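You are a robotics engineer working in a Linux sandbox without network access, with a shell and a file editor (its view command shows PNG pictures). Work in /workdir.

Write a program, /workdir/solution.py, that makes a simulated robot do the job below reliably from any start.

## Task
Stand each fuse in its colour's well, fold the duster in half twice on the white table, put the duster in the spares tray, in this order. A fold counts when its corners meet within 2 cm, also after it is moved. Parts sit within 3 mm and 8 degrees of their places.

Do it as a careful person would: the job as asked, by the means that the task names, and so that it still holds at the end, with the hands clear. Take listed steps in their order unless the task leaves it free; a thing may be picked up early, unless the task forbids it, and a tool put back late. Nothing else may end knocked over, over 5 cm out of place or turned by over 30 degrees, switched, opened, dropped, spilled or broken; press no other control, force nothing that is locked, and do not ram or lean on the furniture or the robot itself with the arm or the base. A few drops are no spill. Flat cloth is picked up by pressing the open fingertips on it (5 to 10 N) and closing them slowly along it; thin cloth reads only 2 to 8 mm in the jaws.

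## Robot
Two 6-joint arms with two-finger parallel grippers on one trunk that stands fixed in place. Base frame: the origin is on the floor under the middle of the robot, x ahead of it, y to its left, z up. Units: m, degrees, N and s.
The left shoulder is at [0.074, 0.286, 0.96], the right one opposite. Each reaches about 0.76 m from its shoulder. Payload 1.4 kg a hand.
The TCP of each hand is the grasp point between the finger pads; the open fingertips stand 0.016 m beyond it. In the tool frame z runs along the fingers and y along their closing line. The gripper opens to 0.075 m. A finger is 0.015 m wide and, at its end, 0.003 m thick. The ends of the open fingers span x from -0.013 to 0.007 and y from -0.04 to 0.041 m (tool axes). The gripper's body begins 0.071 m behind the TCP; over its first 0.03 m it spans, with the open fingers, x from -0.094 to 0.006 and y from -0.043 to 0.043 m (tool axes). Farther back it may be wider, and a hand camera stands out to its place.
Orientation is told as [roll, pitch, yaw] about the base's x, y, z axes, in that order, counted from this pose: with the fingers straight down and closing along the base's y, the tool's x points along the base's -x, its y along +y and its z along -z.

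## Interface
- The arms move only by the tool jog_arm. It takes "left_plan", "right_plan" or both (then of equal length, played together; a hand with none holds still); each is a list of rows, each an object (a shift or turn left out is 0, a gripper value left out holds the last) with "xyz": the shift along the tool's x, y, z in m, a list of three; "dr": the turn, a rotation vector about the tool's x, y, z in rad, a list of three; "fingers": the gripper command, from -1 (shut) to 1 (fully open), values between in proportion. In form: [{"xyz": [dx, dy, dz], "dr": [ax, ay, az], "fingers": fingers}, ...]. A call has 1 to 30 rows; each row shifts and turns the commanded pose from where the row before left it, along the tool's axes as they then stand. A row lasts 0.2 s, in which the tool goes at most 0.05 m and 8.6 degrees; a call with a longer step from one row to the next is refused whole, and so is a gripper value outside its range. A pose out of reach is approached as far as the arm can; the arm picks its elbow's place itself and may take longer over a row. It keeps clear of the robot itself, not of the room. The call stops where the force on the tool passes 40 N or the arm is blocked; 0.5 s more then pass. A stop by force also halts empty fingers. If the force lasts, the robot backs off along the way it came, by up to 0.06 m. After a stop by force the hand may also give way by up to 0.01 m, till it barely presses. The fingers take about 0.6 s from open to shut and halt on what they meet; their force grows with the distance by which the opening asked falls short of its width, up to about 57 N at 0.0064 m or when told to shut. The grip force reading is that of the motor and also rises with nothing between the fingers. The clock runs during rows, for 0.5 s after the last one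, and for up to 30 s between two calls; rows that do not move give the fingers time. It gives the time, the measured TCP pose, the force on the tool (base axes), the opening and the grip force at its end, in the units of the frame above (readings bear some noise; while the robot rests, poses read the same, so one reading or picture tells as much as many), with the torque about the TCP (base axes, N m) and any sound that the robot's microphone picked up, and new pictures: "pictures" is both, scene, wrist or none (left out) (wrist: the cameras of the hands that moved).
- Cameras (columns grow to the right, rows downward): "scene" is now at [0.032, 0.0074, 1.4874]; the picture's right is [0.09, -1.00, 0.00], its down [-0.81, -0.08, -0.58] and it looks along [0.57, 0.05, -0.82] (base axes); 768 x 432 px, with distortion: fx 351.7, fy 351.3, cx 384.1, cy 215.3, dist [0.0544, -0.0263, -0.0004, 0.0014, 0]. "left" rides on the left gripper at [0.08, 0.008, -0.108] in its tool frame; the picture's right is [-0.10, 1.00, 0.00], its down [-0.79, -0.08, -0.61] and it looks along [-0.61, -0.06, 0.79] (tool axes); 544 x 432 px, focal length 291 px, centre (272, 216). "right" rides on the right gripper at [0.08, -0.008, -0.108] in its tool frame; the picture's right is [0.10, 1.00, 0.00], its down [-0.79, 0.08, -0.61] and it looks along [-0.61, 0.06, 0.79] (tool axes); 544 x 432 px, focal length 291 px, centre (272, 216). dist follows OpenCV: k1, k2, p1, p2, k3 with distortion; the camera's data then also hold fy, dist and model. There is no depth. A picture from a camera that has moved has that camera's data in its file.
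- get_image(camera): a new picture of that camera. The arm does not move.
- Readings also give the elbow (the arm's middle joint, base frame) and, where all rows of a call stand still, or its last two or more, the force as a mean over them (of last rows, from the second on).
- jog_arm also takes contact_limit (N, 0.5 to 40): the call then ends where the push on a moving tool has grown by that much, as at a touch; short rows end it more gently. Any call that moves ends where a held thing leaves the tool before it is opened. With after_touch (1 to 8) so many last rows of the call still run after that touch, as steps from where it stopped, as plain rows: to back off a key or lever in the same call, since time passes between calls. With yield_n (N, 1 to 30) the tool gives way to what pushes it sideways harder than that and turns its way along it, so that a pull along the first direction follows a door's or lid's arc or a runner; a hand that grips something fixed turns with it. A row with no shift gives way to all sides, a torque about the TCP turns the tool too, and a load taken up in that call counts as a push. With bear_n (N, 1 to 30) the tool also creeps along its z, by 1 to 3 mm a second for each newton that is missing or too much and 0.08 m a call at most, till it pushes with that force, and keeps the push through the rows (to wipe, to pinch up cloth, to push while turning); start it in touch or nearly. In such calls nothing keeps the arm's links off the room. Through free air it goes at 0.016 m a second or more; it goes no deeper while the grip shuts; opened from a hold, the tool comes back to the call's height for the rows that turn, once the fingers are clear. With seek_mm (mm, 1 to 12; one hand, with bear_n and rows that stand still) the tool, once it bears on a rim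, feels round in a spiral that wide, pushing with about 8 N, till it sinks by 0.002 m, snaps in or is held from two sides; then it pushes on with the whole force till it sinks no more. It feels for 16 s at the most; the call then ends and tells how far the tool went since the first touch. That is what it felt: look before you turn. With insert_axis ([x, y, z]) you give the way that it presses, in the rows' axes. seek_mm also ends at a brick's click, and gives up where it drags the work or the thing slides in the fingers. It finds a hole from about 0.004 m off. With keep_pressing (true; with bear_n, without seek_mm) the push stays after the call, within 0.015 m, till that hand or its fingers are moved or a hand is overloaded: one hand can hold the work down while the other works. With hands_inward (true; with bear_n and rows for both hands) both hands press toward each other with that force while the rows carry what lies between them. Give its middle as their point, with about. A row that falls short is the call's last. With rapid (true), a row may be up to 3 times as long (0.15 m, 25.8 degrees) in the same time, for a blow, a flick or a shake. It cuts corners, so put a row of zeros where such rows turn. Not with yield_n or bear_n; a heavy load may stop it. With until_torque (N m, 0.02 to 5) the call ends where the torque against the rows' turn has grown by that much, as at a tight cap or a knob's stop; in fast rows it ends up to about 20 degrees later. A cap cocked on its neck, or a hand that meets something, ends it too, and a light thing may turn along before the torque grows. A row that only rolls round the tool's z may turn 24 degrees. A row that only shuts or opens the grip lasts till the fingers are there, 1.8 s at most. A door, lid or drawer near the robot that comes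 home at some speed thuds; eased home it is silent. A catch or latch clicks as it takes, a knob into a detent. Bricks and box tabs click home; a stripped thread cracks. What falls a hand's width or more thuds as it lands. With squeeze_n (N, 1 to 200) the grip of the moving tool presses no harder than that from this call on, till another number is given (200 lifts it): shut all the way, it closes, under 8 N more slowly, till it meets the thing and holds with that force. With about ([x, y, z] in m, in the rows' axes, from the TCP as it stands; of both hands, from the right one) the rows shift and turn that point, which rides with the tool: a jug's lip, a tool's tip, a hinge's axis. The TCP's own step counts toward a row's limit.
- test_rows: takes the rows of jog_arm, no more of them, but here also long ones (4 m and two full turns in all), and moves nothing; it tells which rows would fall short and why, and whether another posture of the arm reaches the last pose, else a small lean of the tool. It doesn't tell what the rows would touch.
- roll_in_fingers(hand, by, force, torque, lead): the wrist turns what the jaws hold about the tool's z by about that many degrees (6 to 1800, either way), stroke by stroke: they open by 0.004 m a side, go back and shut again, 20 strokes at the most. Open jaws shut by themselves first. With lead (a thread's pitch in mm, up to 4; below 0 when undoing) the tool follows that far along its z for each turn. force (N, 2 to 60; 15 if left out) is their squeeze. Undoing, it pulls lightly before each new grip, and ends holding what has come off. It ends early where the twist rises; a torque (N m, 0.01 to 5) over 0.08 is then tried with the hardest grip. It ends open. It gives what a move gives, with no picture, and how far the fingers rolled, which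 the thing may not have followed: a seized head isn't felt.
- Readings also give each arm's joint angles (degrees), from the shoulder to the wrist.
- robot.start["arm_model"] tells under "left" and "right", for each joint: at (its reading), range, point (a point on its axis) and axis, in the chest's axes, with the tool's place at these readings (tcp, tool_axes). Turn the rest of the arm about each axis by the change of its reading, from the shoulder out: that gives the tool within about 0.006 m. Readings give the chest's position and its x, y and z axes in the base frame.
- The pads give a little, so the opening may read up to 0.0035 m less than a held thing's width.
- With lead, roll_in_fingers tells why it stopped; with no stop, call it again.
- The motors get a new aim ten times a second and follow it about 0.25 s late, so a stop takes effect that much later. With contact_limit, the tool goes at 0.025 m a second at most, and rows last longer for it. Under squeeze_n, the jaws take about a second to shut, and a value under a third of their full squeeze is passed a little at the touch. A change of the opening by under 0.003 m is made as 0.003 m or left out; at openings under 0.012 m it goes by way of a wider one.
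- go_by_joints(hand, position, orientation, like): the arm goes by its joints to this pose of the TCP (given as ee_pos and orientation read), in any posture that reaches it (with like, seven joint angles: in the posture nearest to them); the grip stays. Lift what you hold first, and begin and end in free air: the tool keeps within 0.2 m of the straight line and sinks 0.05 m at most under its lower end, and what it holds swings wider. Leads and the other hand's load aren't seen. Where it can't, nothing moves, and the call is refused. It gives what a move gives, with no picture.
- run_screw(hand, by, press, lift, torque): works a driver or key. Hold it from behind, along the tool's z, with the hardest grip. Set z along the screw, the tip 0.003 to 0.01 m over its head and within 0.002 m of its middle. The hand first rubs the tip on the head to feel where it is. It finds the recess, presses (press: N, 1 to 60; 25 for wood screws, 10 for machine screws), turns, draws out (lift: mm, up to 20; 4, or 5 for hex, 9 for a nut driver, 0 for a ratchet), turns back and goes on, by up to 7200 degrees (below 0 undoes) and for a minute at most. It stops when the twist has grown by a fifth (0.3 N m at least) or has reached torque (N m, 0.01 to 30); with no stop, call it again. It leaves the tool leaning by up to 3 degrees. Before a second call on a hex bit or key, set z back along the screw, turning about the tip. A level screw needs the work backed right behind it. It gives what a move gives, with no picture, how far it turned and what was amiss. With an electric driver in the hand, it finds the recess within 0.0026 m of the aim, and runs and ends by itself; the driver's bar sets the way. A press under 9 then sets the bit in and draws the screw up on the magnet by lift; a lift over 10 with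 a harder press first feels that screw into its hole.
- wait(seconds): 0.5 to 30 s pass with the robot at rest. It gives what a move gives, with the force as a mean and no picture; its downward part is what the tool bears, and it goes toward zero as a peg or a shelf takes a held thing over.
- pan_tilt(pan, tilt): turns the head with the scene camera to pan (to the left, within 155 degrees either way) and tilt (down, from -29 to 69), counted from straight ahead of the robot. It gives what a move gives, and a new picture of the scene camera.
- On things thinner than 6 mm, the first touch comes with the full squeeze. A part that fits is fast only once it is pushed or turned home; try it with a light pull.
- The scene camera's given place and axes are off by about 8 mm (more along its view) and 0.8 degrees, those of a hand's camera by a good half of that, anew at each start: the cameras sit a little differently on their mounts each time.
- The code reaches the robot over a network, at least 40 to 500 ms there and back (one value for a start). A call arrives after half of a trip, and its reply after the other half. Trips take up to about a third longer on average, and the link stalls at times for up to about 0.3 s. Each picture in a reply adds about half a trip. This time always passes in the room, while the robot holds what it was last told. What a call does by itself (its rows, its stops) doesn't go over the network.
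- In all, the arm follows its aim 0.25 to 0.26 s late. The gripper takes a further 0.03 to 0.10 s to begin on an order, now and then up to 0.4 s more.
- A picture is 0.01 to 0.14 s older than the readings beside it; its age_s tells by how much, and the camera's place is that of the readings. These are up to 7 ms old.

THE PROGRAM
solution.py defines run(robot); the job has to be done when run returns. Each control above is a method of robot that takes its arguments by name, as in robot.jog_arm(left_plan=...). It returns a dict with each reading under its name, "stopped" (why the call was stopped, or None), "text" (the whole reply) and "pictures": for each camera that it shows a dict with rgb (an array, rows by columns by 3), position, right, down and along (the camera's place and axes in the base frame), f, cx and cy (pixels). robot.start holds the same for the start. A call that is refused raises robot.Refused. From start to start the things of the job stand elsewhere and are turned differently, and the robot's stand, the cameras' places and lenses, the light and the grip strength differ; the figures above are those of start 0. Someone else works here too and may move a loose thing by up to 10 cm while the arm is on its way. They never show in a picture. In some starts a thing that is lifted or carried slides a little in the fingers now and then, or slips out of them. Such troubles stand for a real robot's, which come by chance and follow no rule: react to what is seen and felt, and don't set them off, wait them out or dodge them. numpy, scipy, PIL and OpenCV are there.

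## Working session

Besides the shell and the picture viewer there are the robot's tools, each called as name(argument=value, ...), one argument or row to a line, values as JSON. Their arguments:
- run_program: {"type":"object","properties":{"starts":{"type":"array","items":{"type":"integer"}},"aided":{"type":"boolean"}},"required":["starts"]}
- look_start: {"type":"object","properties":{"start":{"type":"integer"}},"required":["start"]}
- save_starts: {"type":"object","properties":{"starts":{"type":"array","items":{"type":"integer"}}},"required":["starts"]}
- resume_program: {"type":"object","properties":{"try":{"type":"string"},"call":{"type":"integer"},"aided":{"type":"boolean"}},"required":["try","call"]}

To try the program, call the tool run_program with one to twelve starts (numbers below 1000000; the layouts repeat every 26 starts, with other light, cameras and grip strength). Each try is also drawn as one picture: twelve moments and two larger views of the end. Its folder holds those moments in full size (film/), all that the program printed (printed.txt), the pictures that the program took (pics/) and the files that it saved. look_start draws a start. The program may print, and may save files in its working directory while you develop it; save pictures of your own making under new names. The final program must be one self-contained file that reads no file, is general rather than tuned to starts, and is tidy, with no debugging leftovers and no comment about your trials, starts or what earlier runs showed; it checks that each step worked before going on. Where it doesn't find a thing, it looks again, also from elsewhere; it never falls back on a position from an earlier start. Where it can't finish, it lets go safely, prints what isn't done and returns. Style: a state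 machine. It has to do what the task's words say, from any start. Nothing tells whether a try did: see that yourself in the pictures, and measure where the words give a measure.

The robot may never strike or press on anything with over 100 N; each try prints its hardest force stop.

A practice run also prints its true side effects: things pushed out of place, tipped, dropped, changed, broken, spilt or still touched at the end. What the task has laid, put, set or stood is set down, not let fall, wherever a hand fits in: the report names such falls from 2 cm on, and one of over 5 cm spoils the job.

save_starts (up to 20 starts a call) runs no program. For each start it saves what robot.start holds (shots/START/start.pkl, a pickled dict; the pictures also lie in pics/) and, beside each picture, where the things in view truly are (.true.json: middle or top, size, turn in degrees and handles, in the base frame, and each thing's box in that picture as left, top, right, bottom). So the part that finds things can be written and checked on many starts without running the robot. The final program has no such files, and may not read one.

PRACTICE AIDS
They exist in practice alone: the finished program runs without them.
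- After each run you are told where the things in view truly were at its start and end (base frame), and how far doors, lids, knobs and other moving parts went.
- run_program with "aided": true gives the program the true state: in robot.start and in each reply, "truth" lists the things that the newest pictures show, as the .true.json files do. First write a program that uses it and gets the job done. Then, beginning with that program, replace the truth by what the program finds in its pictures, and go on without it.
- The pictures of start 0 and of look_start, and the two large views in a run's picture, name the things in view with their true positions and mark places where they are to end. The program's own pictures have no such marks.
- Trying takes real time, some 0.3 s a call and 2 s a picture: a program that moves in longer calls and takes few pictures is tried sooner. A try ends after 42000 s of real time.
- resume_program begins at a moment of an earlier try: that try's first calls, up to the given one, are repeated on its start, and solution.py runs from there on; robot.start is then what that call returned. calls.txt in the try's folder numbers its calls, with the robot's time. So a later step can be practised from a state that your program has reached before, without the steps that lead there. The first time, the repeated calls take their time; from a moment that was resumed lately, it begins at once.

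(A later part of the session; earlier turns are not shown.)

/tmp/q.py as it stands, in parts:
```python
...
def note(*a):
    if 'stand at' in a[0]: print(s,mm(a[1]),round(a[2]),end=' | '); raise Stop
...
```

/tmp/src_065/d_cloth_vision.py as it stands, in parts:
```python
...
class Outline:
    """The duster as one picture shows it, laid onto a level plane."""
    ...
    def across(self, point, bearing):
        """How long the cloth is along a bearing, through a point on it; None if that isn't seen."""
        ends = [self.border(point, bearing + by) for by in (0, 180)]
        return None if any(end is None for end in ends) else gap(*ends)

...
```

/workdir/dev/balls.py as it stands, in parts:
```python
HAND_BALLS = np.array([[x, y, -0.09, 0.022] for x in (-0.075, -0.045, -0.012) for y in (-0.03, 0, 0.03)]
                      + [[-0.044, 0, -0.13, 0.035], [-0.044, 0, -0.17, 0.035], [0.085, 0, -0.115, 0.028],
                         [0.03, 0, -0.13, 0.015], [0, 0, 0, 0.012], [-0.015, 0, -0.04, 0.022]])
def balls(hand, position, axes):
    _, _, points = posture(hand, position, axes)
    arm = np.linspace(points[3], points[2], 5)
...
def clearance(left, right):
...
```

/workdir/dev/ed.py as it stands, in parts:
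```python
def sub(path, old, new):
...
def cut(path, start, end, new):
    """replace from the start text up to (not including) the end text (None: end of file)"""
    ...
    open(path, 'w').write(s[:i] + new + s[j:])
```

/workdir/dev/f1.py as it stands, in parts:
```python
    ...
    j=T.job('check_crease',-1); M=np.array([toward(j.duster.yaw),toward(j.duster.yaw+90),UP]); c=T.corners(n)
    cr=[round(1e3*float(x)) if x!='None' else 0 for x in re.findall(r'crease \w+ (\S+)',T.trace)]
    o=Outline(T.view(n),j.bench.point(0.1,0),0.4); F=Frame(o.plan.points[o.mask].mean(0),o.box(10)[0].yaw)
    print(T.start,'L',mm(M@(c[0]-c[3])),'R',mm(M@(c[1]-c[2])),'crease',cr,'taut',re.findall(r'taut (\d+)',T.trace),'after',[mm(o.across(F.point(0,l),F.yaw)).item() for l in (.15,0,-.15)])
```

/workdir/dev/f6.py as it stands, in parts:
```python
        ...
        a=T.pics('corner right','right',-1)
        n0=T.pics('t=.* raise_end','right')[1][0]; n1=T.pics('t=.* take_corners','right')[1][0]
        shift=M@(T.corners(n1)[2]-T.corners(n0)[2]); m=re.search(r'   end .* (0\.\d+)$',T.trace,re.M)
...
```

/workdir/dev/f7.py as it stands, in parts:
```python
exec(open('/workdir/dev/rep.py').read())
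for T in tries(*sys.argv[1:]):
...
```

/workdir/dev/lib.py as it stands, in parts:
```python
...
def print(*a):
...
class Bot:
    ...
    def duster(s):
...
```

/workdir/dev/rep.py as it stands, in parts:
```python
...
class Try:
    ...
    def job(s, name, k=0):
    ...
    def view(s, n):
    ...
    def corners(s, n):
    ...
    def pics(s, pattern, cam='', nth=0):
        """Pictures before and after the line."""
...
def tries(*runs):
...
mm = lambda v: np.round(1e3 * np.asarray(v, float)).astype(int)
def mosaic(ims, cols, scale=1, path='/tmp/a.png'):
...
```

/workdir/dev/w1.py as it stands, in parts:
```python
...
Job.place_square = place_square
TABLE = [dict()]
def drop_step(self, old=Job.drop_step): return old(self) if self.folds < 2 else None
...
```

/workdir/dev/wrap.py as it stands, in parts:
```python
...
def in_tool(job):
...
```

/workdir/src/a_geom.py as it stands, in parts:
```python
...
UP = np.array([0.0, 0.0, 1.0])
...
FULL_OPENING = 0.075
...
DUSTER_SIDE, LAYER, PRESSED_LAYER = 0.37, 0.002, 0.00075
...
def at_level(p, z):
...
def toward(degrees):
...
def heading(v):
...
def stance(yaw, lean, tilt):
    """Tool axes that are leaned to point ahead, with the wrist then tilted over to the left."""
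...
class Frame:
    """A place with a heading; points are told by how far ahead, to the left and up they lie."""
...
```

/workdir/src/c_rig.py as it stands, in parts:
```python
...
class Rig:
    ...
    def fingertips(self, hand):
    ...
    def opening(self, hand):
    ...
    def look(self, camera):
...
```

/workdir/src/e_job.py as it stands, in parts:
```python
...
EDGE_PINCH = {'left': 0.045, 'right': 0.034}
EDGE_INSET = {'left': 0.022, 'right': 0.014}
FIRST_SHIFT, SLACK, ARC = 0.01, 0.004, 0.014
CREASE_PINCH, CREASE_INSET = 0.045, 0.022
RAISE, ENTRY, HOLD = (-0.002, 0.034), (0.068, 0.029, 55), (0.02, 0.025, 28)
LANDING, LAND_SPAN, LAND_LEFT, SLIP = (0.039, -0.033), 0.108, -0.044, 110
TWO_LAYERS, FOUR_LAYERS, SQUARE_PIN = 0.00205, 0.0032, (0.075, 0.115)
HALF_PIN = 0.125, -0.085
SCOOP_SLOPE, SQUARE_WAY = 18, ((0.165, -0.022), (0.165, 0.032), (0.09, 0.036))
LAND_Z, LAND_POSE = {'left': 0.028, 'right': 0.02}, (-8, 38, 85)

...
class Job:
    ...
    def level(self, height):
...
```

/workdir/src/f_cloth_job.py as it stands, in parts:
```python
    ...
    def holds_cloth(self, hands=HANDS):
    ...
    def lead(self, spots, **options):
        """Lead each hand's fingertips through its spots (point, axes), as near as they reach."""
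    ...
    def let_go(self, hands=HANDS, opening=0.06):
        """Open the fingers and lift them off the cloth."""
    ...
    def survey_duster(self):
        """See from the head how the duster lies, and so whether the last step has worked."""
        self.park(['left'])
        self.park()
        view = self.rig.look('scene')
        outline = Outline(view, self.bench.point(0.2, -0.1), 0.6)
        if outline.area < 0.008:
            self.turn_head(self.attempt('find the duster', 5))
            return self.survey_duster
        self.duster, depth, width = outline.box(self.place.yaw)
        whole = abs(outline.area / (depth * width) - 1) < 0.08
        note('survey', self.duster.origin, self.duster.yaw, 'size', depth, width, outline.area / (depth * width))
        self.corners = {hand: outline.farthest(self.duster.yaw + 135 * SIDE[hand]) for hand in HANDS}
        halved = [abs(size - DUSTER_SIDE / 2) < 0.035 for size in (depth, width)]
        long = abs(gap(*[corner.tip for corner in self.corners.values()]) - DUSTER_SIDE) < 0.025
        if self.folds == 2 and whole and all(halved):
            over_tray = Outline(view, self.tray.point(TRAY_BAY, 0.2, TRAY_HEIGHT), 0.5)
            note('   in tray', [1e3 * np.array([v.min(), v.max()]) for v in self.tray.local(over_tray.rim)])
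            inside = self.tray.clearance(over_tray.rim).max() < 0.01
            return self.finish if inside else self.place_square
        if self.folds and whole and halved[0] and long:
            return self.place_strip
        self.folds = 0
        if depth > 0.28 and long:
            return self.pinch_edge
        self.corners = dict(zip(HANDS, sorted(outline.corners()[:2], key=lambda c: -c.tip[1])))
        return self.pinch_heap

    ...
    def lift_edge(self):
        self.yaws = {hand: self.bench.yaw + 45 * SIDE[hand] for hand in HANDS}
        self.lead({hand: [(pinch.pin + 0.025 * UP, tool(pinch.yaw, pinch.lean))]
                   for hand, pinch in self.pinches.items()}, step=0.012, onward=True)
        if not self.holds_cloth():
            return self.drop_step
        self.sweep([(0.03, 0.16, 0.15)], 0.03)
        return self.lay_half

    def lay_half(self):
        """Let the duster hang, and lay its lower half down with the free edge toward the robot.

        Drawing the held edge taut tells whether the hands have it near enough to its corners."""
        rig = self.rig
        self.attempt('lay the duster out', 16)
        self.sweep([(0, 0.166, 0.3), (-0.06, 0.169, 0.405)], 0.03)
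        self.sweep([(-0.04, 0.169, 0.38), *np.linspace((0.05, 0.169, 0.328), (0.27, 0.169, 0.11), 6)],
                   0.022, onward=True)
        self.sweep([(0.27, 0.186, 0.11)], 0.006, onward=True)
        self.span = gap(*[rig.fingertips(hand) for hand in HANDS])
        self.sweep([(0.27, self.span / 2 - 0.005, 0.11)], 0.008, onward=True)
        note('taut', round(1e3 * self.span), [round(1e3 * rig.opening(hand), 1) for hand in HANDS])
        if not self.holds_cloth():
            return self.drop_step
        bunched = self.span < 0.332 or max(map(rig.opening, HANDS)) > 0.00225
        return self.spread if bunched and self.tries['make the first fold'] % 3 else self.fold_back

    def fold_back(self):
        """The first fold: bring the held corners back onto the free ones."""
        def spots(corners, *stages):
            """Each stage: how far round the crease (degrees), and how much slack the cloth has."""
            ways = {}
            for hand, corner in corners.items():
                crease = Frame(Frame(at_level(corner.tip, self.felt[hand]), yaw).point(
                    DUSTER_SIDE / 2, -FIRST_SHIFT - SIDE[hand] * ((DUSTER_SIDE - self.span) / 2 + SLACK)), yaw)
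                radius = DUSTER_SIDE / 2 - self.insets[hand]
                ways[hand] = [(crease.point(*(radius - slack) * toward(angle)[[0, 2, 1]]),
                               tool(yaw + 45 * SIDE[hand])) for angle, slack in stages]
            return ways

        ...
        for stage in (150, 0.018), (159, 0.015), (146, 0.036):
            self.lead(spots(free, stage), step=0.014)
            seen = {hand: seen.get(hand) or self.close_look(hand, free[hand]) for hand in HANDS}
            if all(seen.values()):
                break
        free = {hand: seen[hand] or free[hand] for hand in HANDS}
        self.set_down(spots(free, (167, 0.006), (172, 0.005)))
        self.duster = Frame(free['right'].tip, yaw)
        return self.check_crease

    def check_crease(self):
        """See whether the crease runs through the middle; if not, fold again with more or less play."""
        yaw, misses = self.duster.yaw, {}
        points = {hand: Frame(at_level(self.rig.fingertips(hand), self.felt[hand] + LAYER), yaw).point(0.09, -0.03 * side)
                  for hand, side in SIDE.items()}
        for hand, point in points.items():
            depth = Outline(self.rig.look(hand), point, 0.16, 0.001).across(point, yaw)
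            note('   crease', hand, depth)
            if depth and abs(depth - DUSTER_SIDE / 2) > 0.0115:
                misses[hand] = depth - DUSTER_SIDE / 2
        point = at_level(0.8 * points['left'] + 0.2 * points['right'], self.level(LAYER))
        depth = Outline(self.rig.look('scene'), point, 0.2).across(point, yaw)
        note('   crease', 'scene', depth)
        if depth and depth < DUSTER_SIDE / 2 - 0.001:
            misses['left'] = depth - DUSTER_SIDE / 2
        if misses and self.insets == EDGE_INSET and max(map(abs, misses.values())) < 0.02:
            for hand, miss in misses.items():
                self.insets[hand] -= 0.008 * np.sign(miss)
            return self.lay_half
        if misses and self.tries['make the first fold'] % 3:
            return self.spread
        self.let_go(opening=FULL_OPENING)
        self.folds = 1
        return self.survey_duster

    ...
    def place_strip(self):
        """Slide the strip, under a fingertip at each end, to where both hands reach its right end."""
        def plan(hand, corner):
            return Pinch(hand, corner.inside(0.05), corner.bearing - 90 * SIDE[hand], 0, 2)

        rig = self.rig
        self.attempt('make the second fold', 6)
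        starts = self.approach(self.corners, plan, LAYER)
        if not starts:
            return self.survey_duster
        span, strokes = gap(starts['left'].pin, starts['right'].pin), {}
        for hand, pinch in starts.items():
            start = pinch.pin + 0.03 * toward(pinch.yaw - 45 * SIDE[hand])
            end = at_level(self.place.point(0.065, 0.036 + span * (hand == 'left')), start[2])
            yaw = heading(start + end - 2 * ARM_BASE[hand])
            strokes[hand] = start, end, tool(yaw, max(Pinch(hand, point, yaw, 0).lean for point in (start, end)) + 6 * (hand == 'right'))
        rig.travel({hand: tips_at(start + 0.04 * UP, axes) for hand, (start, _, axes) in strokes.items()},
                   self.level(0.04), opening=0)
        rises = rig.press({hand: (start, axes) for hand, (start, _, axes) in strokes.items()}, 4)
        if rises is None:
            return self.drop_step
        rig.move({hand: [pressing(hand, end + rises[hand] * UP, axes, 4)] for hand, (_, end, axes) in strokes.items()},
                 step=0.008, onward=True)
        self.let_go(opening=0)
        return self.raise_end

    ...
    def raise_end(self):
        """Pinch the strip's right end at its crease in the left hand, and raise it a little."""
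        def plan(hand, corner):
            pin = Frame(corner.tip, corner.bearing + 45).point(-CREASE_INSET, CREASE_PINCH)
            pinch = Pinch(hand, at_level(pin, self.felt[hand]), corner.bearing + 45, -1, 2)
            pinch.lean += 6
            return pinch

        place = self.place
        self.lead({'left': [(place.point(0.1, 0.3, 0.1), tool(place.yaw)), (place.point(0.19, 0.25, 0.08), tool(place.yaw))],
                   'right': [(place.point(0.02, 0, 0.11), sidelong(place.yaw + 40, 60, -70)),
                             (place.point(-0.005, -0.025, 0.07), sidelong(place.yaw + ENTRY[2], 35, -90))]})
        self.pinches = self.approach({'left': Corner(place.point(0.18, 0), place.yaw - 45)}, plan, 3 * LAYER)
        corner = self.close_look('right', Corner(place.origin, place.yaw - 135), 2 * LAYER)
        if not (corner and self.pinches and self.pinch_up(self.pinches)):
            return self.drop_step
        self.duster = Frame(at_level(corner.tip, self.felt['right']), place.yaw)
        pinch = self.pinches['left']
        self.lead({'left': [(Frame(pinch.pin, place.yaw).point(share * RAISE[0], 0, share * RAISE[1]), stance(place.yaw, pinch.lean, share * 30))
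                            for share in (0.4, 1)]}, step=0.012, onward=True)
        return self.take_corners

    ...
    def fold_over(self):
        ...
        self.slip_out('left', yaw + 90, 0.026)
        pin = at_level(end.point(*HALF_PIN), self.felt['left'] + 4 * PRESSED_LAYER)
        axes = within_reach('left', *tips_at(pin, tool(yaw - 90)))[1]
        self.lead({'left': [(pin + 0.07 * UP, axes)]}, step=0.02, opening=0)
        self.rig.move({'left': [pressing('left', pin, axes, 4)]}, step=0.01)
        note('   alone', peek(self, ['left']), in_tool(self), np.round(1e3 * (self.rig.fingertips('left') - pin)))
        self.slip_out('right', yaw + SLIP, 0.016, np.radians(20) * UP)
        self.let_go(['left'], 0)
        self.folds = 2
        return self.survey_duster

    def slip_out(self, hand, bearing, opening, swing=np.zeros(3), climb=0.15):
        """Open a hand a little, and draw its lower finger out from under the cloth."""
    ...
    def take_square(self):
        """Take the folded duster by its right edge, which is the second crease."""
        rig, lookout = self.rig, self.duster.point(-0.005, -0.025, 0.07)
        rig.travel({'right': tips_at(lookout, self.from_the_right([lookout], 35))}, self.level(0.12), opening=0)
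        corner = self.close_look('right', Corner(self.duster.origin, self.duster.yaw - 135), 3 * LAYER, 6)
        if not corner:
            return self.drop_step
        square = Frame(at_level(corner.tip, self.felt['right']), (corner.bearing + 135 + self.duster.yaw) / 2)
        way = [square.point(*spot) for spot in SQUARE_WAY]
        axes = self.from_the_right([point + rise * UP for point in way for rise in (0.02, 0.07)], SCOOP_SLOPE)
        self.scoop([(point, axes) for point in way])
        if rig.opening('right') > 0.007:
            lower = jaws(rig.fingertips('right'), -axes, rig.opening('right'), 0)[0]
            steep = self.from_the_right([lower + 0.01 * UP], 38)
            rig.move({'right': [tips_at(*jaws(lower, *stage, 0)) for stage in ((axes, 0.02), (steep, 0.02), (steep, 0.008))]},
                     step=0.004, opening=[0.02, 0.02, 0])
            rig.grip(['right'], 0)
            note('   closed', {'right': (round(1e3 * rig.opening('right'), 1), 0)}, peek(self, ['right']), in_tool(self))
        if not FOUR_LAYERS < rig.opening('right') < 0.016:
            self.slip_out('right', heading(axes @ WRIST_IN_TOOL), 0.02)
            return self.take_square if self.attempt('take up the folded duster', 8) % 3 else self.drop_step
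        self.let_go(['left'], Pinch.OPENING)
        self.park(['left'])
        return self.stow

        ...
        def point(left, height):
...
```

View /tmp/a.png

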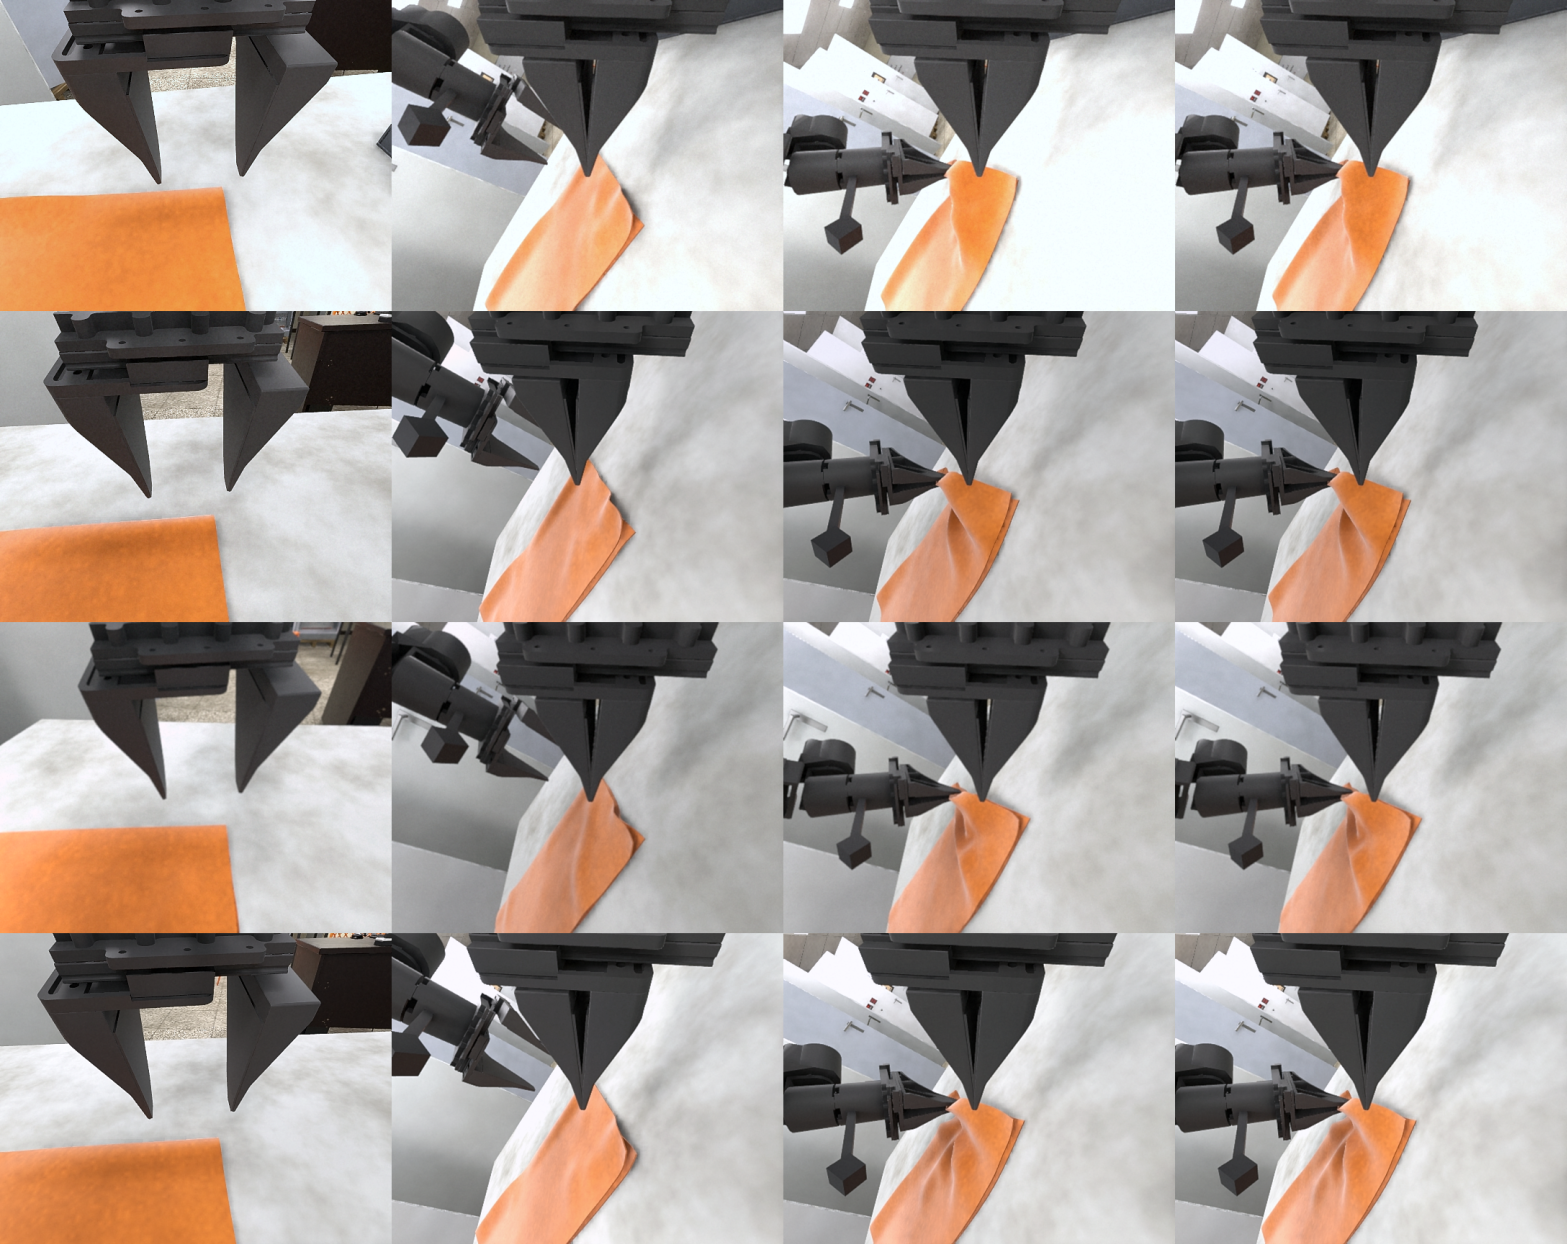

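```bash
cd /workdir && cat > dev/f8.py <<'EOF'
exec(open('/workdir/dev/rep.py').read())
R=[]
for T in tries(*sys.argv[1:]):
    if 'raise_end' not in T.trace or 'check_crease' not in T.trace: continue
    t=T.trace[:T.trace.index('place_strip')]
    cs=[(-1 if x=='None' else mm(float(x)).item()) for x in re.findall(r'crease \w+ (\S+)',t.split('check_crease')[-1])]
    c=T.corners(T.pics('t=.* place_strip','scene')[0][-1]); y=heading(c[3]-c[2])-90; M=np.array([toward(y),toward(y+90),UP])
    a=[mm(M@(c[0]-c[3])),mm(M@(c[1]-c[2]))]
    c=T.corners(T.pics('t=.* raise_end','right')[1][0]); y=heading(c[3]-c[2])-90; M=np.array([toward(y),toward(y+90),UP]); a.append(mm(M@(c[0]-c[3])))
    if '   landed' in T.trace:
        c=T.corners(10000 if 'finish' in T.trace else T.pics('landed','scene')[1][0]); a+=[mm(M@(c[0]-c[3])),mm(M@(c[1]-c[2]))]
    j=T.job('place_strip'); sv=re.findall(r'^survey \[.*\] \S+ size (\S+) (\S+)',t,re.M)[-1]
    R.append((a[2][0],T.start,'span',int(re.findall(r'taut (\d+)',t)[-1]),'in',mm(list(j.insets.values())).tolist(),cs,mm(float(sv[0])).item(),*[' '.join(map(str,v))+' |' for v in a]))
for r in sorted(R): print(*r[1:])
EOF
python dev/f8.py 62 63 64 65 66
```

```text
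557 span 336 in [22, 14] [145, 155, 145] 154 -14 2 18 | -24 12 9 | -44 0 6 |
375 span 324 in [22, 14] [176, 192] 193 -25 -2 4 | -12 3 8 | -25 -1 0 | -27 2 0 | -11 6 -5 |
554 span 339 in [22, 14] [187, 183, 187] 195 -19 -6 0 | 7 -1 12 | -20 -6 0 | -17 -6 1 | -6 13 -7 |
523 span 330 in [30, -2] [194, 208, 180] 193 -16 -5 2 | -5 3 10 | -18 -3 2 | -16 -3 0 | -1 4 -5 |
550 span 342 in [22, 14] [193, 191, 193] 194 -13 -7 20 | 12 1 12 | -18 -1 9 |
449 span 341 in [22, 14] [196, 189, 196] 197 -10 -4 4 | 8 0 11 | -11 -3 1 | -8 -2 0 | 3 8 -9 |
558 span 339 in [30, 14] [193, 192, 187] 189 -10 -4 2 | 8 1 11 | -11 -4 2 | -8 0 1 | 4 10 -6 |
421 span 350 in [22, 14] [195, 185, 194] 193 -9 -3 14 | 6 0 9 | -10 -2 9 | -6 -1 1 | 3 5 -6 |
452 span 332 in [22, 14] [193, 184, 187] 189 -5 -1 3 | 5 1 10 | -8 -1 3 | -2 -1 3 | 2 -3 -1 |
462 span 337 in [22, 14] [194, 189, 188] 188 -9 1 5 | 7 4 5 | -8 2 4 | -4 1 2 | 3 0 -1 |
396 span 344 in [30, 14] [182, 184, 183] 190 -1 -9 12 | 2 0 10 | -7 -9 7 | -25 -21 0 | 5 7 -3 |
477 span 340 in [22, 14] [180, 183, 188] 187 -5 8 10 | 7 5 10 | -7 8 8 | -1 2 1 | 0 4 -3 |
564 span 336 in [22, 14] [192, 184, 188] 190 -6 1 13 | 5 7 10 | -7 1 12 | -5 0 1 | 4 4 -1 |
368 span 337 in [22, 14] [191, 187] 194 -5 3 4 | 6 5 11 | -6 2 4 | -3 0 2 | 3 5 -11 |
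399 span 335 in [30, 14] [195, 186, 189] 189 -4 -4 10 | 8 5 12 | -6 -3 9 | -3 -1 1 | 23 12 -2 |
427 span 335 in [22, 14] [182, 186, 188] 189 -2 3 19 | 7 4 12 | -6 6 12 | 0 -1 2 | -1 -1 -2 |
464 span 343 in [30, 14] [177, 182, 188] 188 -3 2 5 | 6 5 11 | -5 2 1 | -1 -1 1 | 1 0 -3 |
549 span 342 in [22, 14] [179, 192, 190] 190 1 -3 20 | 10 6 13 | -5 3 11 | -2 1 2 | 5 1 -2 |
378 span 342 in [22, 14] [176, 186] 190 -1 4 16 | 5 6 13 | -4 2 13 | -2 -2 1 | 3 0 -7 |
383 span 335 in [22, 14] [178, 186] 190 -3 2 4 | 8 6 11 | -3 1 3 | -1 0 2 | 0 -6 -3 |
402 span 344 in [22, 14] [178, 190, 186] 188 -2 5 4 | 6 2 7 | -3 3 3 | -1 -2 1 | 7 8 -3 |
435 span 352 in [22, 14] [184, 183, 192] 192 -3 2 4 | 0 7 6 | -3 4 2 | -1 1 2 | 3 0 -8 |
442 span 340 in [22, 14] [175, 183, 191] 190 -4 6 4 | 9 7 13 | -3 5 7 | 0 2 2 | 1 0 -3 |
370 span 349 in [22, 14] [178, 185] 184 -5 6 19 | 6 4 10 | -2 4 13 | -2 0 2 | 3 -2 -1 |
373 span 342 in [22, 14] [180, 183] 191 -2 5 6 | 4 6 9 | -2 4 6 | -1 0 2 | 91 -178 0 |
391 span 340 in [22, 14] [177, 188, 186] 188 -2 3 5 | 9 8 16 | -2 3 5 | 0 -1 1 | 4 2 -7 |
419 span 339 in [22, 14] [178, 189, 189] 191 1 6 17 | 7 6 9 | -2 8 5 | -2 6 2 | 3 0 -1 |
367 span 330 in [22, 14] [177, 182] 188 0 4 11 | 8 9 12 | -1 4 7 | -1 0 2 | 6 6 -3 |
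376 span 338 in [22, 14] [178, 191] 186 1 -1 18 | 6 8 12 | -1 0 11 | 1 1 2 | 5 6 -4 |
382 span 347 in [22, 14] [175, 183] 190 -1 8 10 | 6 2 8 | -1 7 10 | 1 2 1 | 3 3 -11 |
444 span 338 in [30, 14] [176, 182, 185] 186 -3 2 21 | 8 4 12 | -1 3 9 | 1 0 2 | 3 4 -11 |
459 span 333 in [22, 14] [179, 189, 184] 185 0 3 13 | 8 6 11 | -1 3 10 | -1 1 2 | 2 0 -2 |
547 span 338 in [22, 14] [181, 187, 190] 190 1 4 5 | 3 7 9 | -1 4 5 | 3 2 1 | -2 1 -2 |
552 span 355 in [22, 14] [174, 179, 186] 186 -2 5 2 | 0 6 6 | -1 4 2 | -1 2 2 | 2 0 -2 |
424 span 340 in [22, 6] [183, 192, 186] 188 3 6 0 | 4 4 9 | 0 5 0 | 1 3 1 | 1 5 -5 |
451 span 336 in [30, 14] [181, 188, 188] 188 0 2 7 | 9 4 8 | 0 2 5 | 2 2 1 | 1 -1 -1 |
493 span 333 in [22, 14] [180, 187, 189] 188 1 5 8 | 4 7 9 | 0 4 7 | 0 2 1 | -2 0 -1 |
372 span 345 in [22, 14] [180, 196] 190 3 8 16 | 9 3 4 | 1 9 14 | 3 3 4 | 3 -2 -3 |
492 span 337 in [22, 14] [174, 179, 185] 190 5 7 3 | 6 5 12 | 1 5 5 | 1 2 1 | 3 4 -2 |
565 span 346 in [22, 14] [180, 179, 186] 186 2 8 3 | 2 8 9 | 1 7 3 | 2 5 1 | -1 -1 -2 |
365 span 335 in [22, 6] [186, 182] 191 7 0 23 | 1 7 10 | 2 5 9 | 0 1 2 | 3 1 -5 |
455 span 343 in [22, 14] [174, 182, 185] 186 9 4 6 | 2 5 10 | 3 1 4 | 3 -2 2 | 3 1 -3 |
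430 span 344 in [22, 14] [176, 182, 185] 188 7 10 -2 | 0 10 10 | 4 6 1 | 4 2 1 | 1 -1 -2 |
551 span 350 in [22, 14] [175, 178, 186] 188 8 8 3 | 1 6 9 | 5 6 4 | 2 4 1 | 0 0 -6 |
408 span 345 in [22, 14] [180, 186, 186] 187 8 2 12 | 6 5 9 | 6 3 6 | 2 2 1 | 3 3 -8 |
369 span 342 in [22, 14] [177, 180] 188 12 9 25 | -1 15 6 | 7 9 9 | 4 4 2 | 3 0 -3 |
394 span 338 in [22, 14] [181, 189, 189] 190 11 -4 15 | 5 8 13 | 10 -8 17 | 3 1 0 | 1 1 -1 |
560 span 340 in [30, 14] [175, 182, 185] 186 20 0 17 | 6 7 11 | 20 1 15 | 4 2 0 | 0 0 -9 |
458 span 341 in [30, 14] [177, 181, 186] 186 26 11 2 | 2 11 10 | 23 10 4 | 6 6 1 | 0 0 -10 |
491 span 345 in [46, 22] [184, 187, 190] 194 65 -5 2 | 3 4 13 | 66 -6 2 | 57 -37 2 | 8 9 -2 |
```

```bash
cd /workdir && sed -n '/t=.* take_corners/,/drop_step/p' runs/066_start550/trace.txt | cut -c1-150 | head -32; sed -n '/t=.* take_square/,/released/p' runs/066_start554/trace.txt | grep -v TRUTH | cut -c1-150 | head -20; cat > /tmp/v.py <<'EOF'
exec(open('/workdir/dev/rep.py').read())
ims=[]
T=Try(66,550)
for k in (0,1):
    ims+=[T.view(n).rgb[::-1,::-1] for n in T.pics('t=.* take_corners','right',k)[1][1:5]]
T=Try(66,554)
ims+=[T.view(n).rgb[::-1,::-1] for n in T.pics('t=.* take_square','right',0)[1][:4]]
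mosaic(ims,4,0.7)
EOF
python /tmp/v.py
```

```text
#98 t=228 take_corners
  #99 pic right
  corner right ([418.9 71.1 746.5], [19 -15 0], 12, 0.4486)
  #100 pic right
   end [0.4168 0.079 0.7425] seen-true [2 -3 3] 0.02911
   arrive {right: [0.9924 1.6071 3.068]} ([-0.5 0.3 -0])
   arrive {right: [-0.3625 0.3102 -0.3843]} ([0.2 -0.1 -0])
   pressed {right: ([-1.1 -0.2 3.9], 3.7)}
   pressed {right: ([-1.2 -0.3 4.4], 3.3)}
TRUTH [[303 416 25] [433 88 4] [423 82 1] [315 426 9]] top 54 | 0-3 [-14 -7 16] 1-2 [11 3 3] 2-3 [15 -360 -8] spread 361
  #108 pic right
   slid [9 -7 -0] seen-true [1 -2 3] true-tip [-55 -26 -6]
TRUTH [[303 416 25] [406 103 13] [402 100 1] [315 426 9]] top 54 | 0-3 [-14 -7 16] 1-2 [5 2 12] 2-3 [0 -337 -8] spread 338
  #110 pic right
   slid [6 -2 4] seen-true [8 -8 3] true-tip [-35 -6 -9]
TRUTH [[303 416 25] [406 109 19] [403 103 1] [315 426 9]] top 54 | 0-3 [-14 -7 16] 1-2 [4 5 18] 2-3 [1 -335 -8] spread 335
  #113 pic right
  #114 pic scene
   closed {right: (0, 0)}  rel tips [[-26 -2 2] [-30 -7 -16]]
#114 t=248 drop_step
#142 t=315 take_corners
  #143 pic right
  corner right ([412.3 87.3 746.5], [9 -5 0], 12, 0.589)
  #144 pic right
   end [0.4132 0.0838 0.7425] seen-true [3 -3 3] 0.02215
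   arrive {right: [2.8527 0.6299 4.1715]} ([-0.4 0.4 0.2])
   arrive {right: [-1.0329 -0.6587 -0.5591]} ([-0 0 0.2])
   pressed {right: ([-0.6 0.5 3.8], 2.9)}
   pressed {right: ([-0.7 0.3 4.3], 1.9)}
  #152 pic right
   slid [6 -7 -0] seen-true [2 -2 3] true-tip [-64 -19 -6]
TRUTH [[293 430 25] [437 251 23] [396 110 1] [304 439 9]] top 49 | 0-3 [-13 -6 16] 1-2 [76 126 22] 2-3 [4 -342 -8] spread 342
#145 t=336 take_square
   by 60
  #147 pic right
  corner right ([391 100.9 745.8], [3 2 0], -3, 0.8659)
   by 60
   arrive {right: [0.755 0.387 0.2894]} ([-0.4 0.5 -0.2])
   pressed {right: ([0.9 1.1 0.4], 3.3)}
  #153 pic right
   slid [6 -4 0] 
  #155 pic right
   slid [9 -1 5] 
  #158 pic right
   closed {right: (3, 0)}  rel tips [[-97 144 -17] [-91 130 -10]]
  #161 pic right
   released 
#161 t=366 take_square
   by 60
  #163 pic right
  corner right ([392.1 103.4 745.8], [4 4 0], -3, 0.8799)
   by 60
```

View /tmp/a.png

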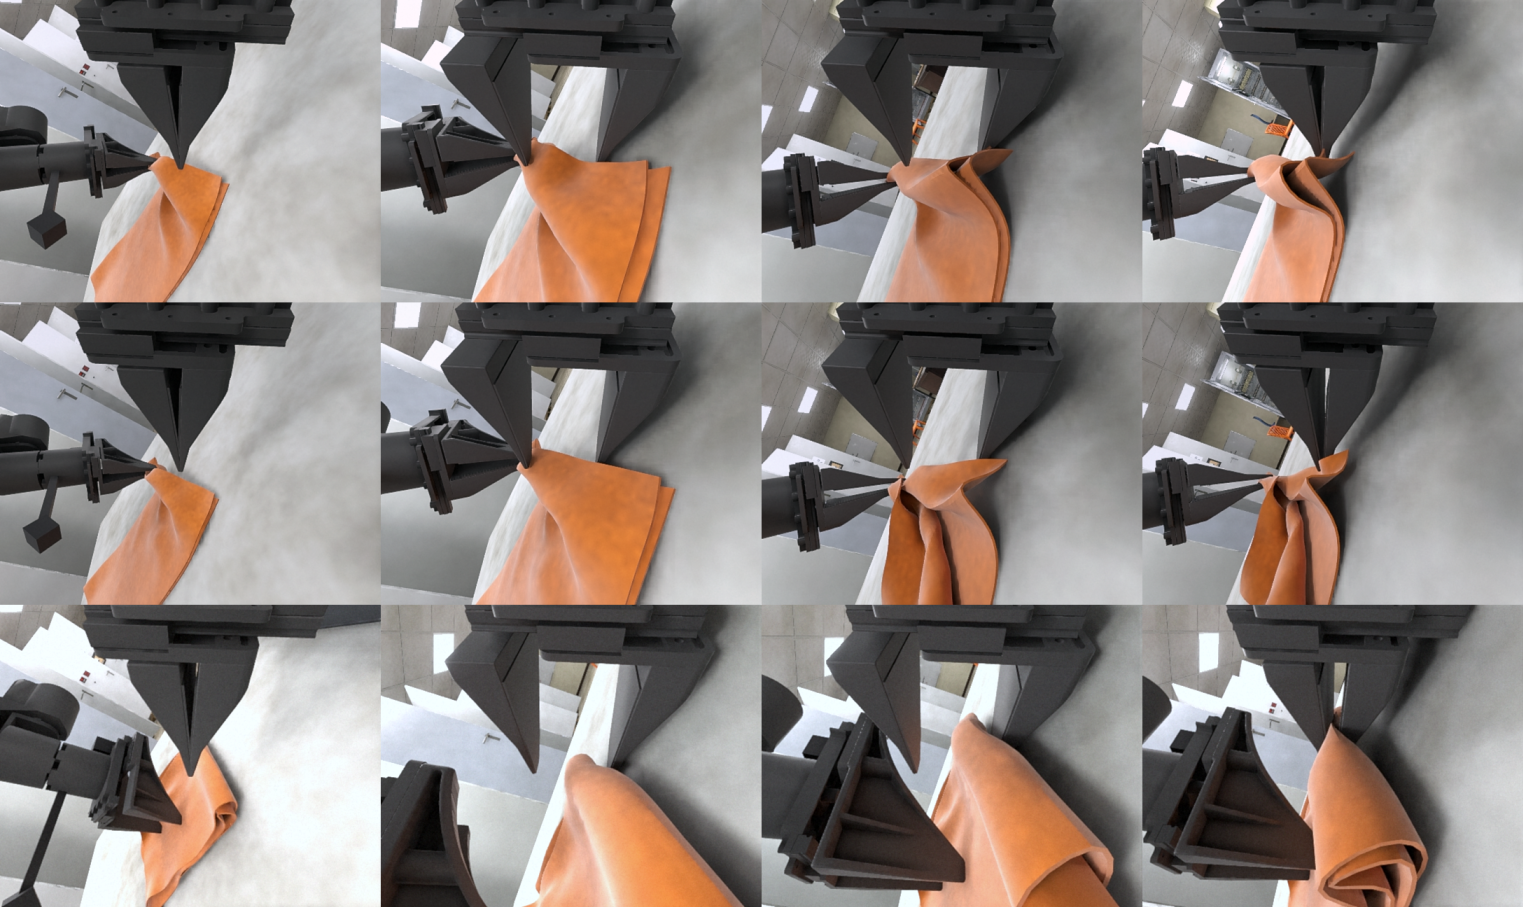

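```bash
cd /workdir && cat > dev/f9.py <<'EOF'
"""movement of corners 3 and 2 and the middle at each release step"""
exec(open('/workdir/dev/rep.py').read())
M=np.array([toward(10),toward(100),UP]); f=lambda v:' '.join(map(str,mm(v)))
def st(T,n):
    for k in range(n,0,-1):
        for t in T.log.get(k,(0,0,{}))[2].get('truth') or []:
            if t['name']=='duster': return np.vstack([t['own_corners'],t['centre']])
for T in tries(*sys.argv[1:]):
    if '   landed' not in T.trace: continue
    ns=[T.pics('   near','right')[0][-1],T.pics('   landed','right')[0][-1],T.pics('   alone','')[0][-1],T.pics('   alone','right')[1][0],T.pics('   landed','scene')[1][0]]
    S=[st(T,n) for n in ns]
    print(T.start,*['| 3: %s 2: %s m: %s'%(f((M@(b[3]-a[3]))[:2]),f(M@(b[2]-a[2])),f((M@(b[4]-a[4]))[:2])) for a,b in zip(S[1:],S[2:])],'| at landing',f(M@(S[1][2]-S[1][3])),'fin',f(M@(S[-1][2]-S[-1][3])))
EOF
python dev/f9.py 64 66
```

```text
442 | 3: -2 -1 2: 0 0 0 m: 1 3 | 3: -2 0 2: -12 18 -44 m: -2 1 | 3: 0 0 2: 0 0 0 m: 0 0 | at landing 6 -3 48 fin -2 16 4
444 | 3: -6 -2 2: -2 3 -2 m: 12 22 | 3: -2 1 2: -23 37 -18 m: -2 2 | 3: 0 0 2: 0 0 0 m: 0 0 | at landing 16 -47 46 fin -1 -6 26
449 | 3: -7 -8 2: -2 4 0 m: 9 18 | 3: -11 27 2: -34 33 -42 m: -17 19 | 3: 0 0 2: 0 0 0 m: 0 0 | at landing -1 -3 52 fin -18 15 10
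451 | 3: -11 -6 2: 0 0 0 m: 4 19 | 3: -2 0 2: -34 28 -42 m: -1 3 | 3: 0 0 2: 0 0 0 m: 0 0 | at landing 11 -13 43 fin -10 21 1
452 | 3: -9 3 2: 0 0 0 m: 15 29 | 3: -2 0 2: -18 1 -46 m: -1 1 | 3: 0 0 2: 0 0 0 m: 0 0 | at landing -5 -28 48 fin -12 -29 2
455 | 3: -6 -4 2: 0 0 0 m: 5 12 | 3: -3 1 2: -16 13 -46 m: -1 0 | 3: 0 0 2: 0 0 0 m: 0 0 | at landing 5 -12 50 fin -2 4 4
458 | 3: 0 0 2: -3 2 0 m: 0 3 | 3: -3 8 2: -12 23 -40 m: -3 4 | 3: 0 0 2: 0 0 0 m: 0 0 | at landing 9 -8 51 fin -3 10 11
459 | 3: -6 -8 2: 0 0 0 m: 12 21 | 3: -1 -1 2: -21 4 -45 m: -1 2 | 3: 0 0 2: 0 0 0 m: 0 0 | at landing 8 -11 49 fin -5 2 4
462 | 3: 1 7 2: -11 11 -3 m: 10 23 | 3: -12 29 2: -23 21 -34 m: -18 19 | 3: 0 0 2: 0 0 0 m: 0 0 | at landing -10 -35 37 fin -33 -38 0
464 | 3: -4 0 2: 0 1 0 m: 16 26 | 3: -1 1 2: -16 6 -44 m: -1 0 | 3: 0 0 2: 0 0 0 m: 0 0 | at landing 2 -10 48 fin -9 -4 4
547 | 3: 0 0 2: 0 0 0 m: 0 2 | 3: -4 4 2: -8 31 -7 m: -1 3 | 3: -1 1 2: -9 -1 -34 m: 0 0 | at landing 10 -4 32 fin -2 21 -2
549 | 3: 0 0 2: 0 0 0 m: 1 1 | 3: -6 4 2: -7 8 -21 m: -1 -1 | 3: -2 1 2: -2 3 -16 m: 0 1 | at landing 6 -7 35 fin 5 -1 4
551 | 3: 0 0 2: 0 0 0 m: 0 1 | 3: -2 -1 2: -6 12 -28 m: -1 1 | 3: 0 0 2: -5 0 -15 m: 0 0 | at landing 5 -11 49 fin -4 2 6
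552 | 3: 0 0 2: -3 2 -2 m: -1 1 | 3: -1 0 2: -4 14 -27 m: 0 1 | 3: 0 0 2: -4 -2 -15 m: -1 0 | at landing 12 -8 48 fin 2 6 4
554 | 3: 0 0 2: -16 14 -5 m: -2 7 | 3: -2 7 2: -14 25 -35 m: -1 2 | 3: -1 0 2: -1 0 -1 m: 0 1 | at landing 8 -42 48 fin -20 -11 7
558 | 3: -1 -1 2: -7 7 -2 m: -1 3 | 3: -7 7 2: -21 37 -33 m: -2 3 | 3: 0 0 2: -4 1 -13 m: 0 0 | at landing 8 -41 54 fin -16 -2 6
560 | 3: -1 1 2: -4 4 -3 m: 1 6 | 3: -1 -1 2: -3 8 -8 m: -1 0 | 3: -2 2 2: -7 5 -27 m: 0 0 | at landing 9 3 40 fin -2 17 3
564 | 3: 0 0 2: 0 0 -1 m: 0 1 | 3: 0 0 2: -1 10 -6 m: 0 1 | 3: 0 0 2: -9 9 -37 m: 0 0 | at landing -1 -17 48 fin -11 2 4
565 | 3: 0 -1 2: 0 0 0 m: 3 4 | 3: -1 0 2: -12 6 -44 m: -1 0 | 3: 0 0 2: -1 0 0 m: 0 0 | at landing 14 -14 47 fin 2 -6 3
```

```bash
cd /workdir && diff <(sed -n '/def fold_over/,/def place_square/p' /tmp/src_063/f_cloth_job.py) <(sed -n '/def fold_over/,/def place_square/p' src/f_cloth_job.py) | cut -c1-170; cat > /tmp/v.py <<'EOF'
exec(open('/workdir/dev/f9.py').read().split('for T in tries')[0])
ims=[]
for T in tries(64,65,66):
    if '   landed' not in T.trace: continue
    a=T.pics('   landed','left')[0][-1]; b=T.pics('   landed','left')[1][0]; j=T.job('fold_over'); r=T.at(a)
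    print(T.start,'m',f((M@(st(T,b)[4]-st(T,a)[4]))[:2]),'z',f([r.fingertips('left')[2]-j.felt['left']]),'jaw',round(r.opening('left')*1e3,1),'open',f([T.at(b).opening('left')]),end=' ; ')
    if T.start in (452,464,549,552): ims+=[T.view(a).rgb[::-1,::-1],T.view(b).rgb[::-1,::-1]]
mosaic(ims,4,.7)
EOF
python /tmp/v.py
```

```text
33,34c33,37
<         self.lead({'left': [(self.rig.fingertips('left') + 0.1 * toward(yaw + 80) + 0.02 * UP, stance(yaw - 10, 15, 45))]})
<         note('   alone', in_tool(self))
---
>         pin = at_level(end.point(*HALF_PIN), self.felt['left'] + 4 * PRESSED_LAYER)
>         axes = within_reach('left', *tips_at(pin, tool(yaw - 90)))[1]
>         self.lead({'left': [(pin + 0.07 * UP, axes)]}, step=0.02, opening=0)
>         self.rig.move({'left': [pressing('left', pin, axes, 4)]}, step=0.01)
>         note('   alone', peek(self, ['left']), in_tool(self), np.round(1e3 * (self.rig.fingertips('left') - pin)))
35a39
>         self.let_go(['left'], 0)
442 m 1 3 z 26 jaw 4.2 open 26 ; 444 m 12 22 z 21 jaw 4.4 open 26 ; 449 m 9 18 z 21 jaw 4.2 open 26 ; 451 m 4 19 z 21 jaw 4.0 open 26 ; 452 m 15 29 z 13 jaw 5.9 open 26 ; 455 m 5 12 z 20 jaw 6.1 open 26 ; 458 m 0 3 z 27 jaw 5.9 open 26 ; 459 m 12 21 z 20 jaw 3.9 open 26 ; 462 m 10 23 z 15 jaw 5.3 open 26 ; 464 m 16 26 z 13 jaw 6.3 open 26 ; 477 m 0 2 z 25 jaw 4.1 open 26 ; 491 m -4 2 z 79 jaw 4.0 open 26 ; 492 m 0 2 z 28 jaw 5.8 open 26 ; 493 m 6 16 z 22 jaw 4.1 open 26 ; 523 m 11 22 z 19 jaw 5.1 open 26 ; 547 m 0 2 z 25 jaw 4.4 open 26 ; 549 m 0 1 z 26 jaw 8.0 open 26 ; 551 m 0 1 z 24 jaw 6.2 open 26 ; 552 m -1 1 z 27 jaw 4.3 open 26 ; 554 m -2 7 z 25 jaw 3.4 open 26 ; 558 m -1 4 z 28 jaw 3.9 open 26 ; 560 m 1 6 z 27 jaw 6.0 open 26 ; 564 m 1 1 z 28 jaw 4.5 open 26 ; 565 m 2 4 z 25 jaw 6.0 open 26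 ; 
```

View /tmp/a.png

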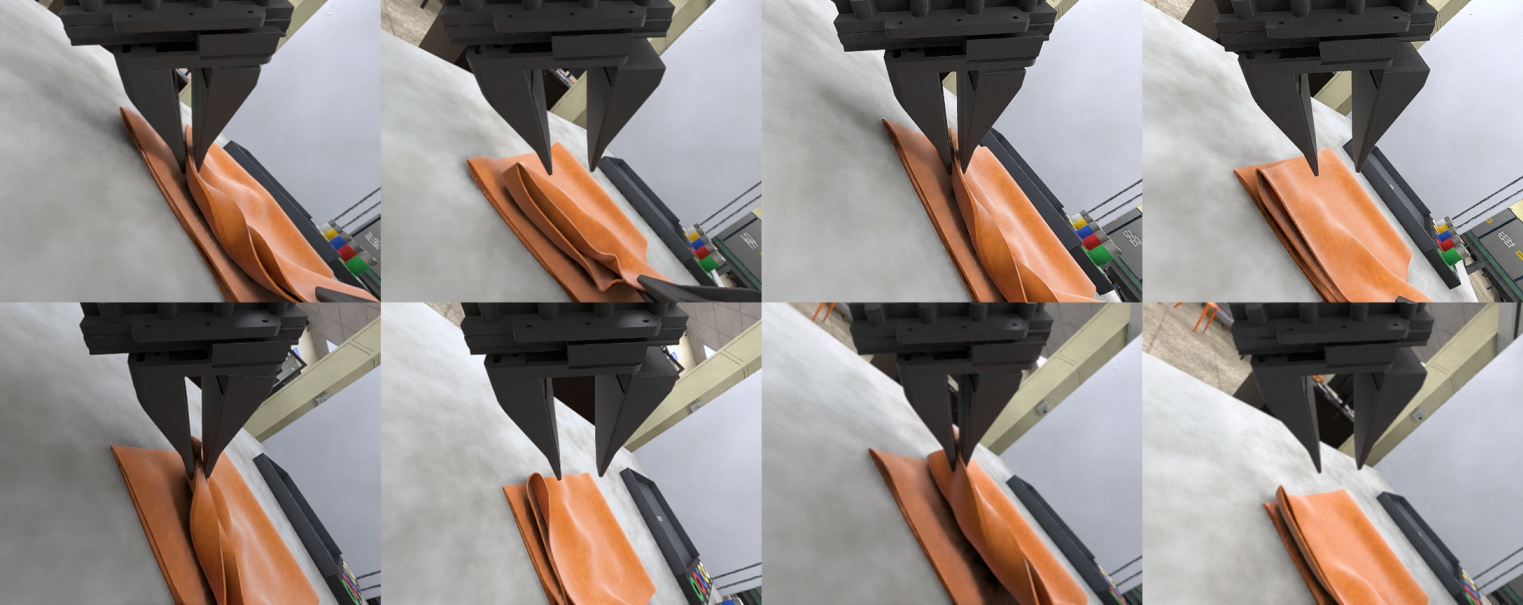

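```bash
cd /workdir && cat > /tmp/e.py <<'EOF'
from ed import *
cut('f', "        pin = at_level(end.point(*HALF_PIN)", "        self.folds = 2", '''        self.lead({'left': [(self.rig.fingertips('left') + 0.1 * toward(yaw + 80) + 0.02 * UP, stance(yaw - 10, 15, 45))]})
        note('   alone', in_tool(self))
        self.slip_out('right', yaw + SLIP, 0.016, np.radians(SWING) * UP)
''')
cut('f', "        if not self.holds_cloth():\n            return self.drop_step\n        bunched", "    def fold_back", '''        return self.fold_back if self.holds_cloth() else self.drop_step

''')
sub('f', "        Drawing the held edge taut tells whether the hands have it near enough to its corners.", "        Drawing the held edge taut tells how far from its corners the hands have it.")
sub('f', "radius = DUSTER_SIDE / 2 - self.insets[hand]", "radius = DUSTER_SIDE / 2 - self.insets[hand] - (hand == 'left') * max(0, 0.334 - self.span)")
cut('f', "    def check_crease(self):", "        self.let_go(opening=FULL_OPENING)", '''    def check_crease(self):
        """See whether the left end is doubled evenly; if not, fold again with more play there."""
        rig, yaw = self.rig, self.duster.yaw
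        end = Frame(at_level(rig.fingertips('left'), self.felt['left'] + LAYER), yaw)
        near, far = end.point(0.09, -0.03), at_level(end.point(0.09, -0.085), self.level(LAYER))
        close = Outline(rig.look('left'), near, 0.16, 0.001).across(near, yaw) or 0.18
        above = Outline(rig.look('scene'), far, 0.2).across(far, yaw) or 0.19
        note('   crease left', close)
        note('   crease scene', above)
        if (abs(close - 0.18) > 0.01 or above < 0.183) and self.insets == EDGE_INSET:
            self.insets['left'] += 0.008
            return self.lay_half
''')
sub('e', "HALF_PIN = 0.125, -0.085", "SWING = 20")
sub('e', "{'left': 0.022, 'right': 0.014}", "{'left': 0.027, 'right': 0.014}")
sub('e', "(-0.002, 0.034), (0.068, 0.029, 55)", "(-0.002, 0.038), (0.06, 0.029, 55)")
sub('e', "(0.039, -0.033), 0.108, -0.044, 110", "(0.042, -0.039), 0.108, -0.046, 110")
sub('e', "{'left': 0.028, 'right': 0.02}", "{'left': 0.031, 'right': 0.022}")
sub('f', "pinch.lean, share * 30)", "pinch.lean, share * 42)")
sub('f', "        if not FOUR_LAYERS < rig.opening('right') < 0.016:", "        if not FOUR_LAYERS - 0.0003 * (self.tries['take up the folded duster'] % 3) < rig.opening('right') < 0.016:")
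sub('/workdir/dev/w1.py', "TABLE = [dict()]", "TABLE = [dict(), dict(SLIP=165, SWING=0, LANDING=(0.045,-0.03), LAND_SPAN=0.106, LAND_LEFT=-0.042)]")
EOF
PYTHONPATH=dev python /tmp/e.py; python dev/build.py extra=w1 && V=0 python dev/mock.py 3 c | tail -2; python -c "
print([26*22+l for l in (1,3,4,6,11,14)]+[26*23+l for l in (5,8,9,12,18,19)])"
```

```text
1983 lines
The job is done.
time 6.230987310409546
[573, 575, 576, 578, 583, 586, 603, 606, 607, 610, 616, 617]
```

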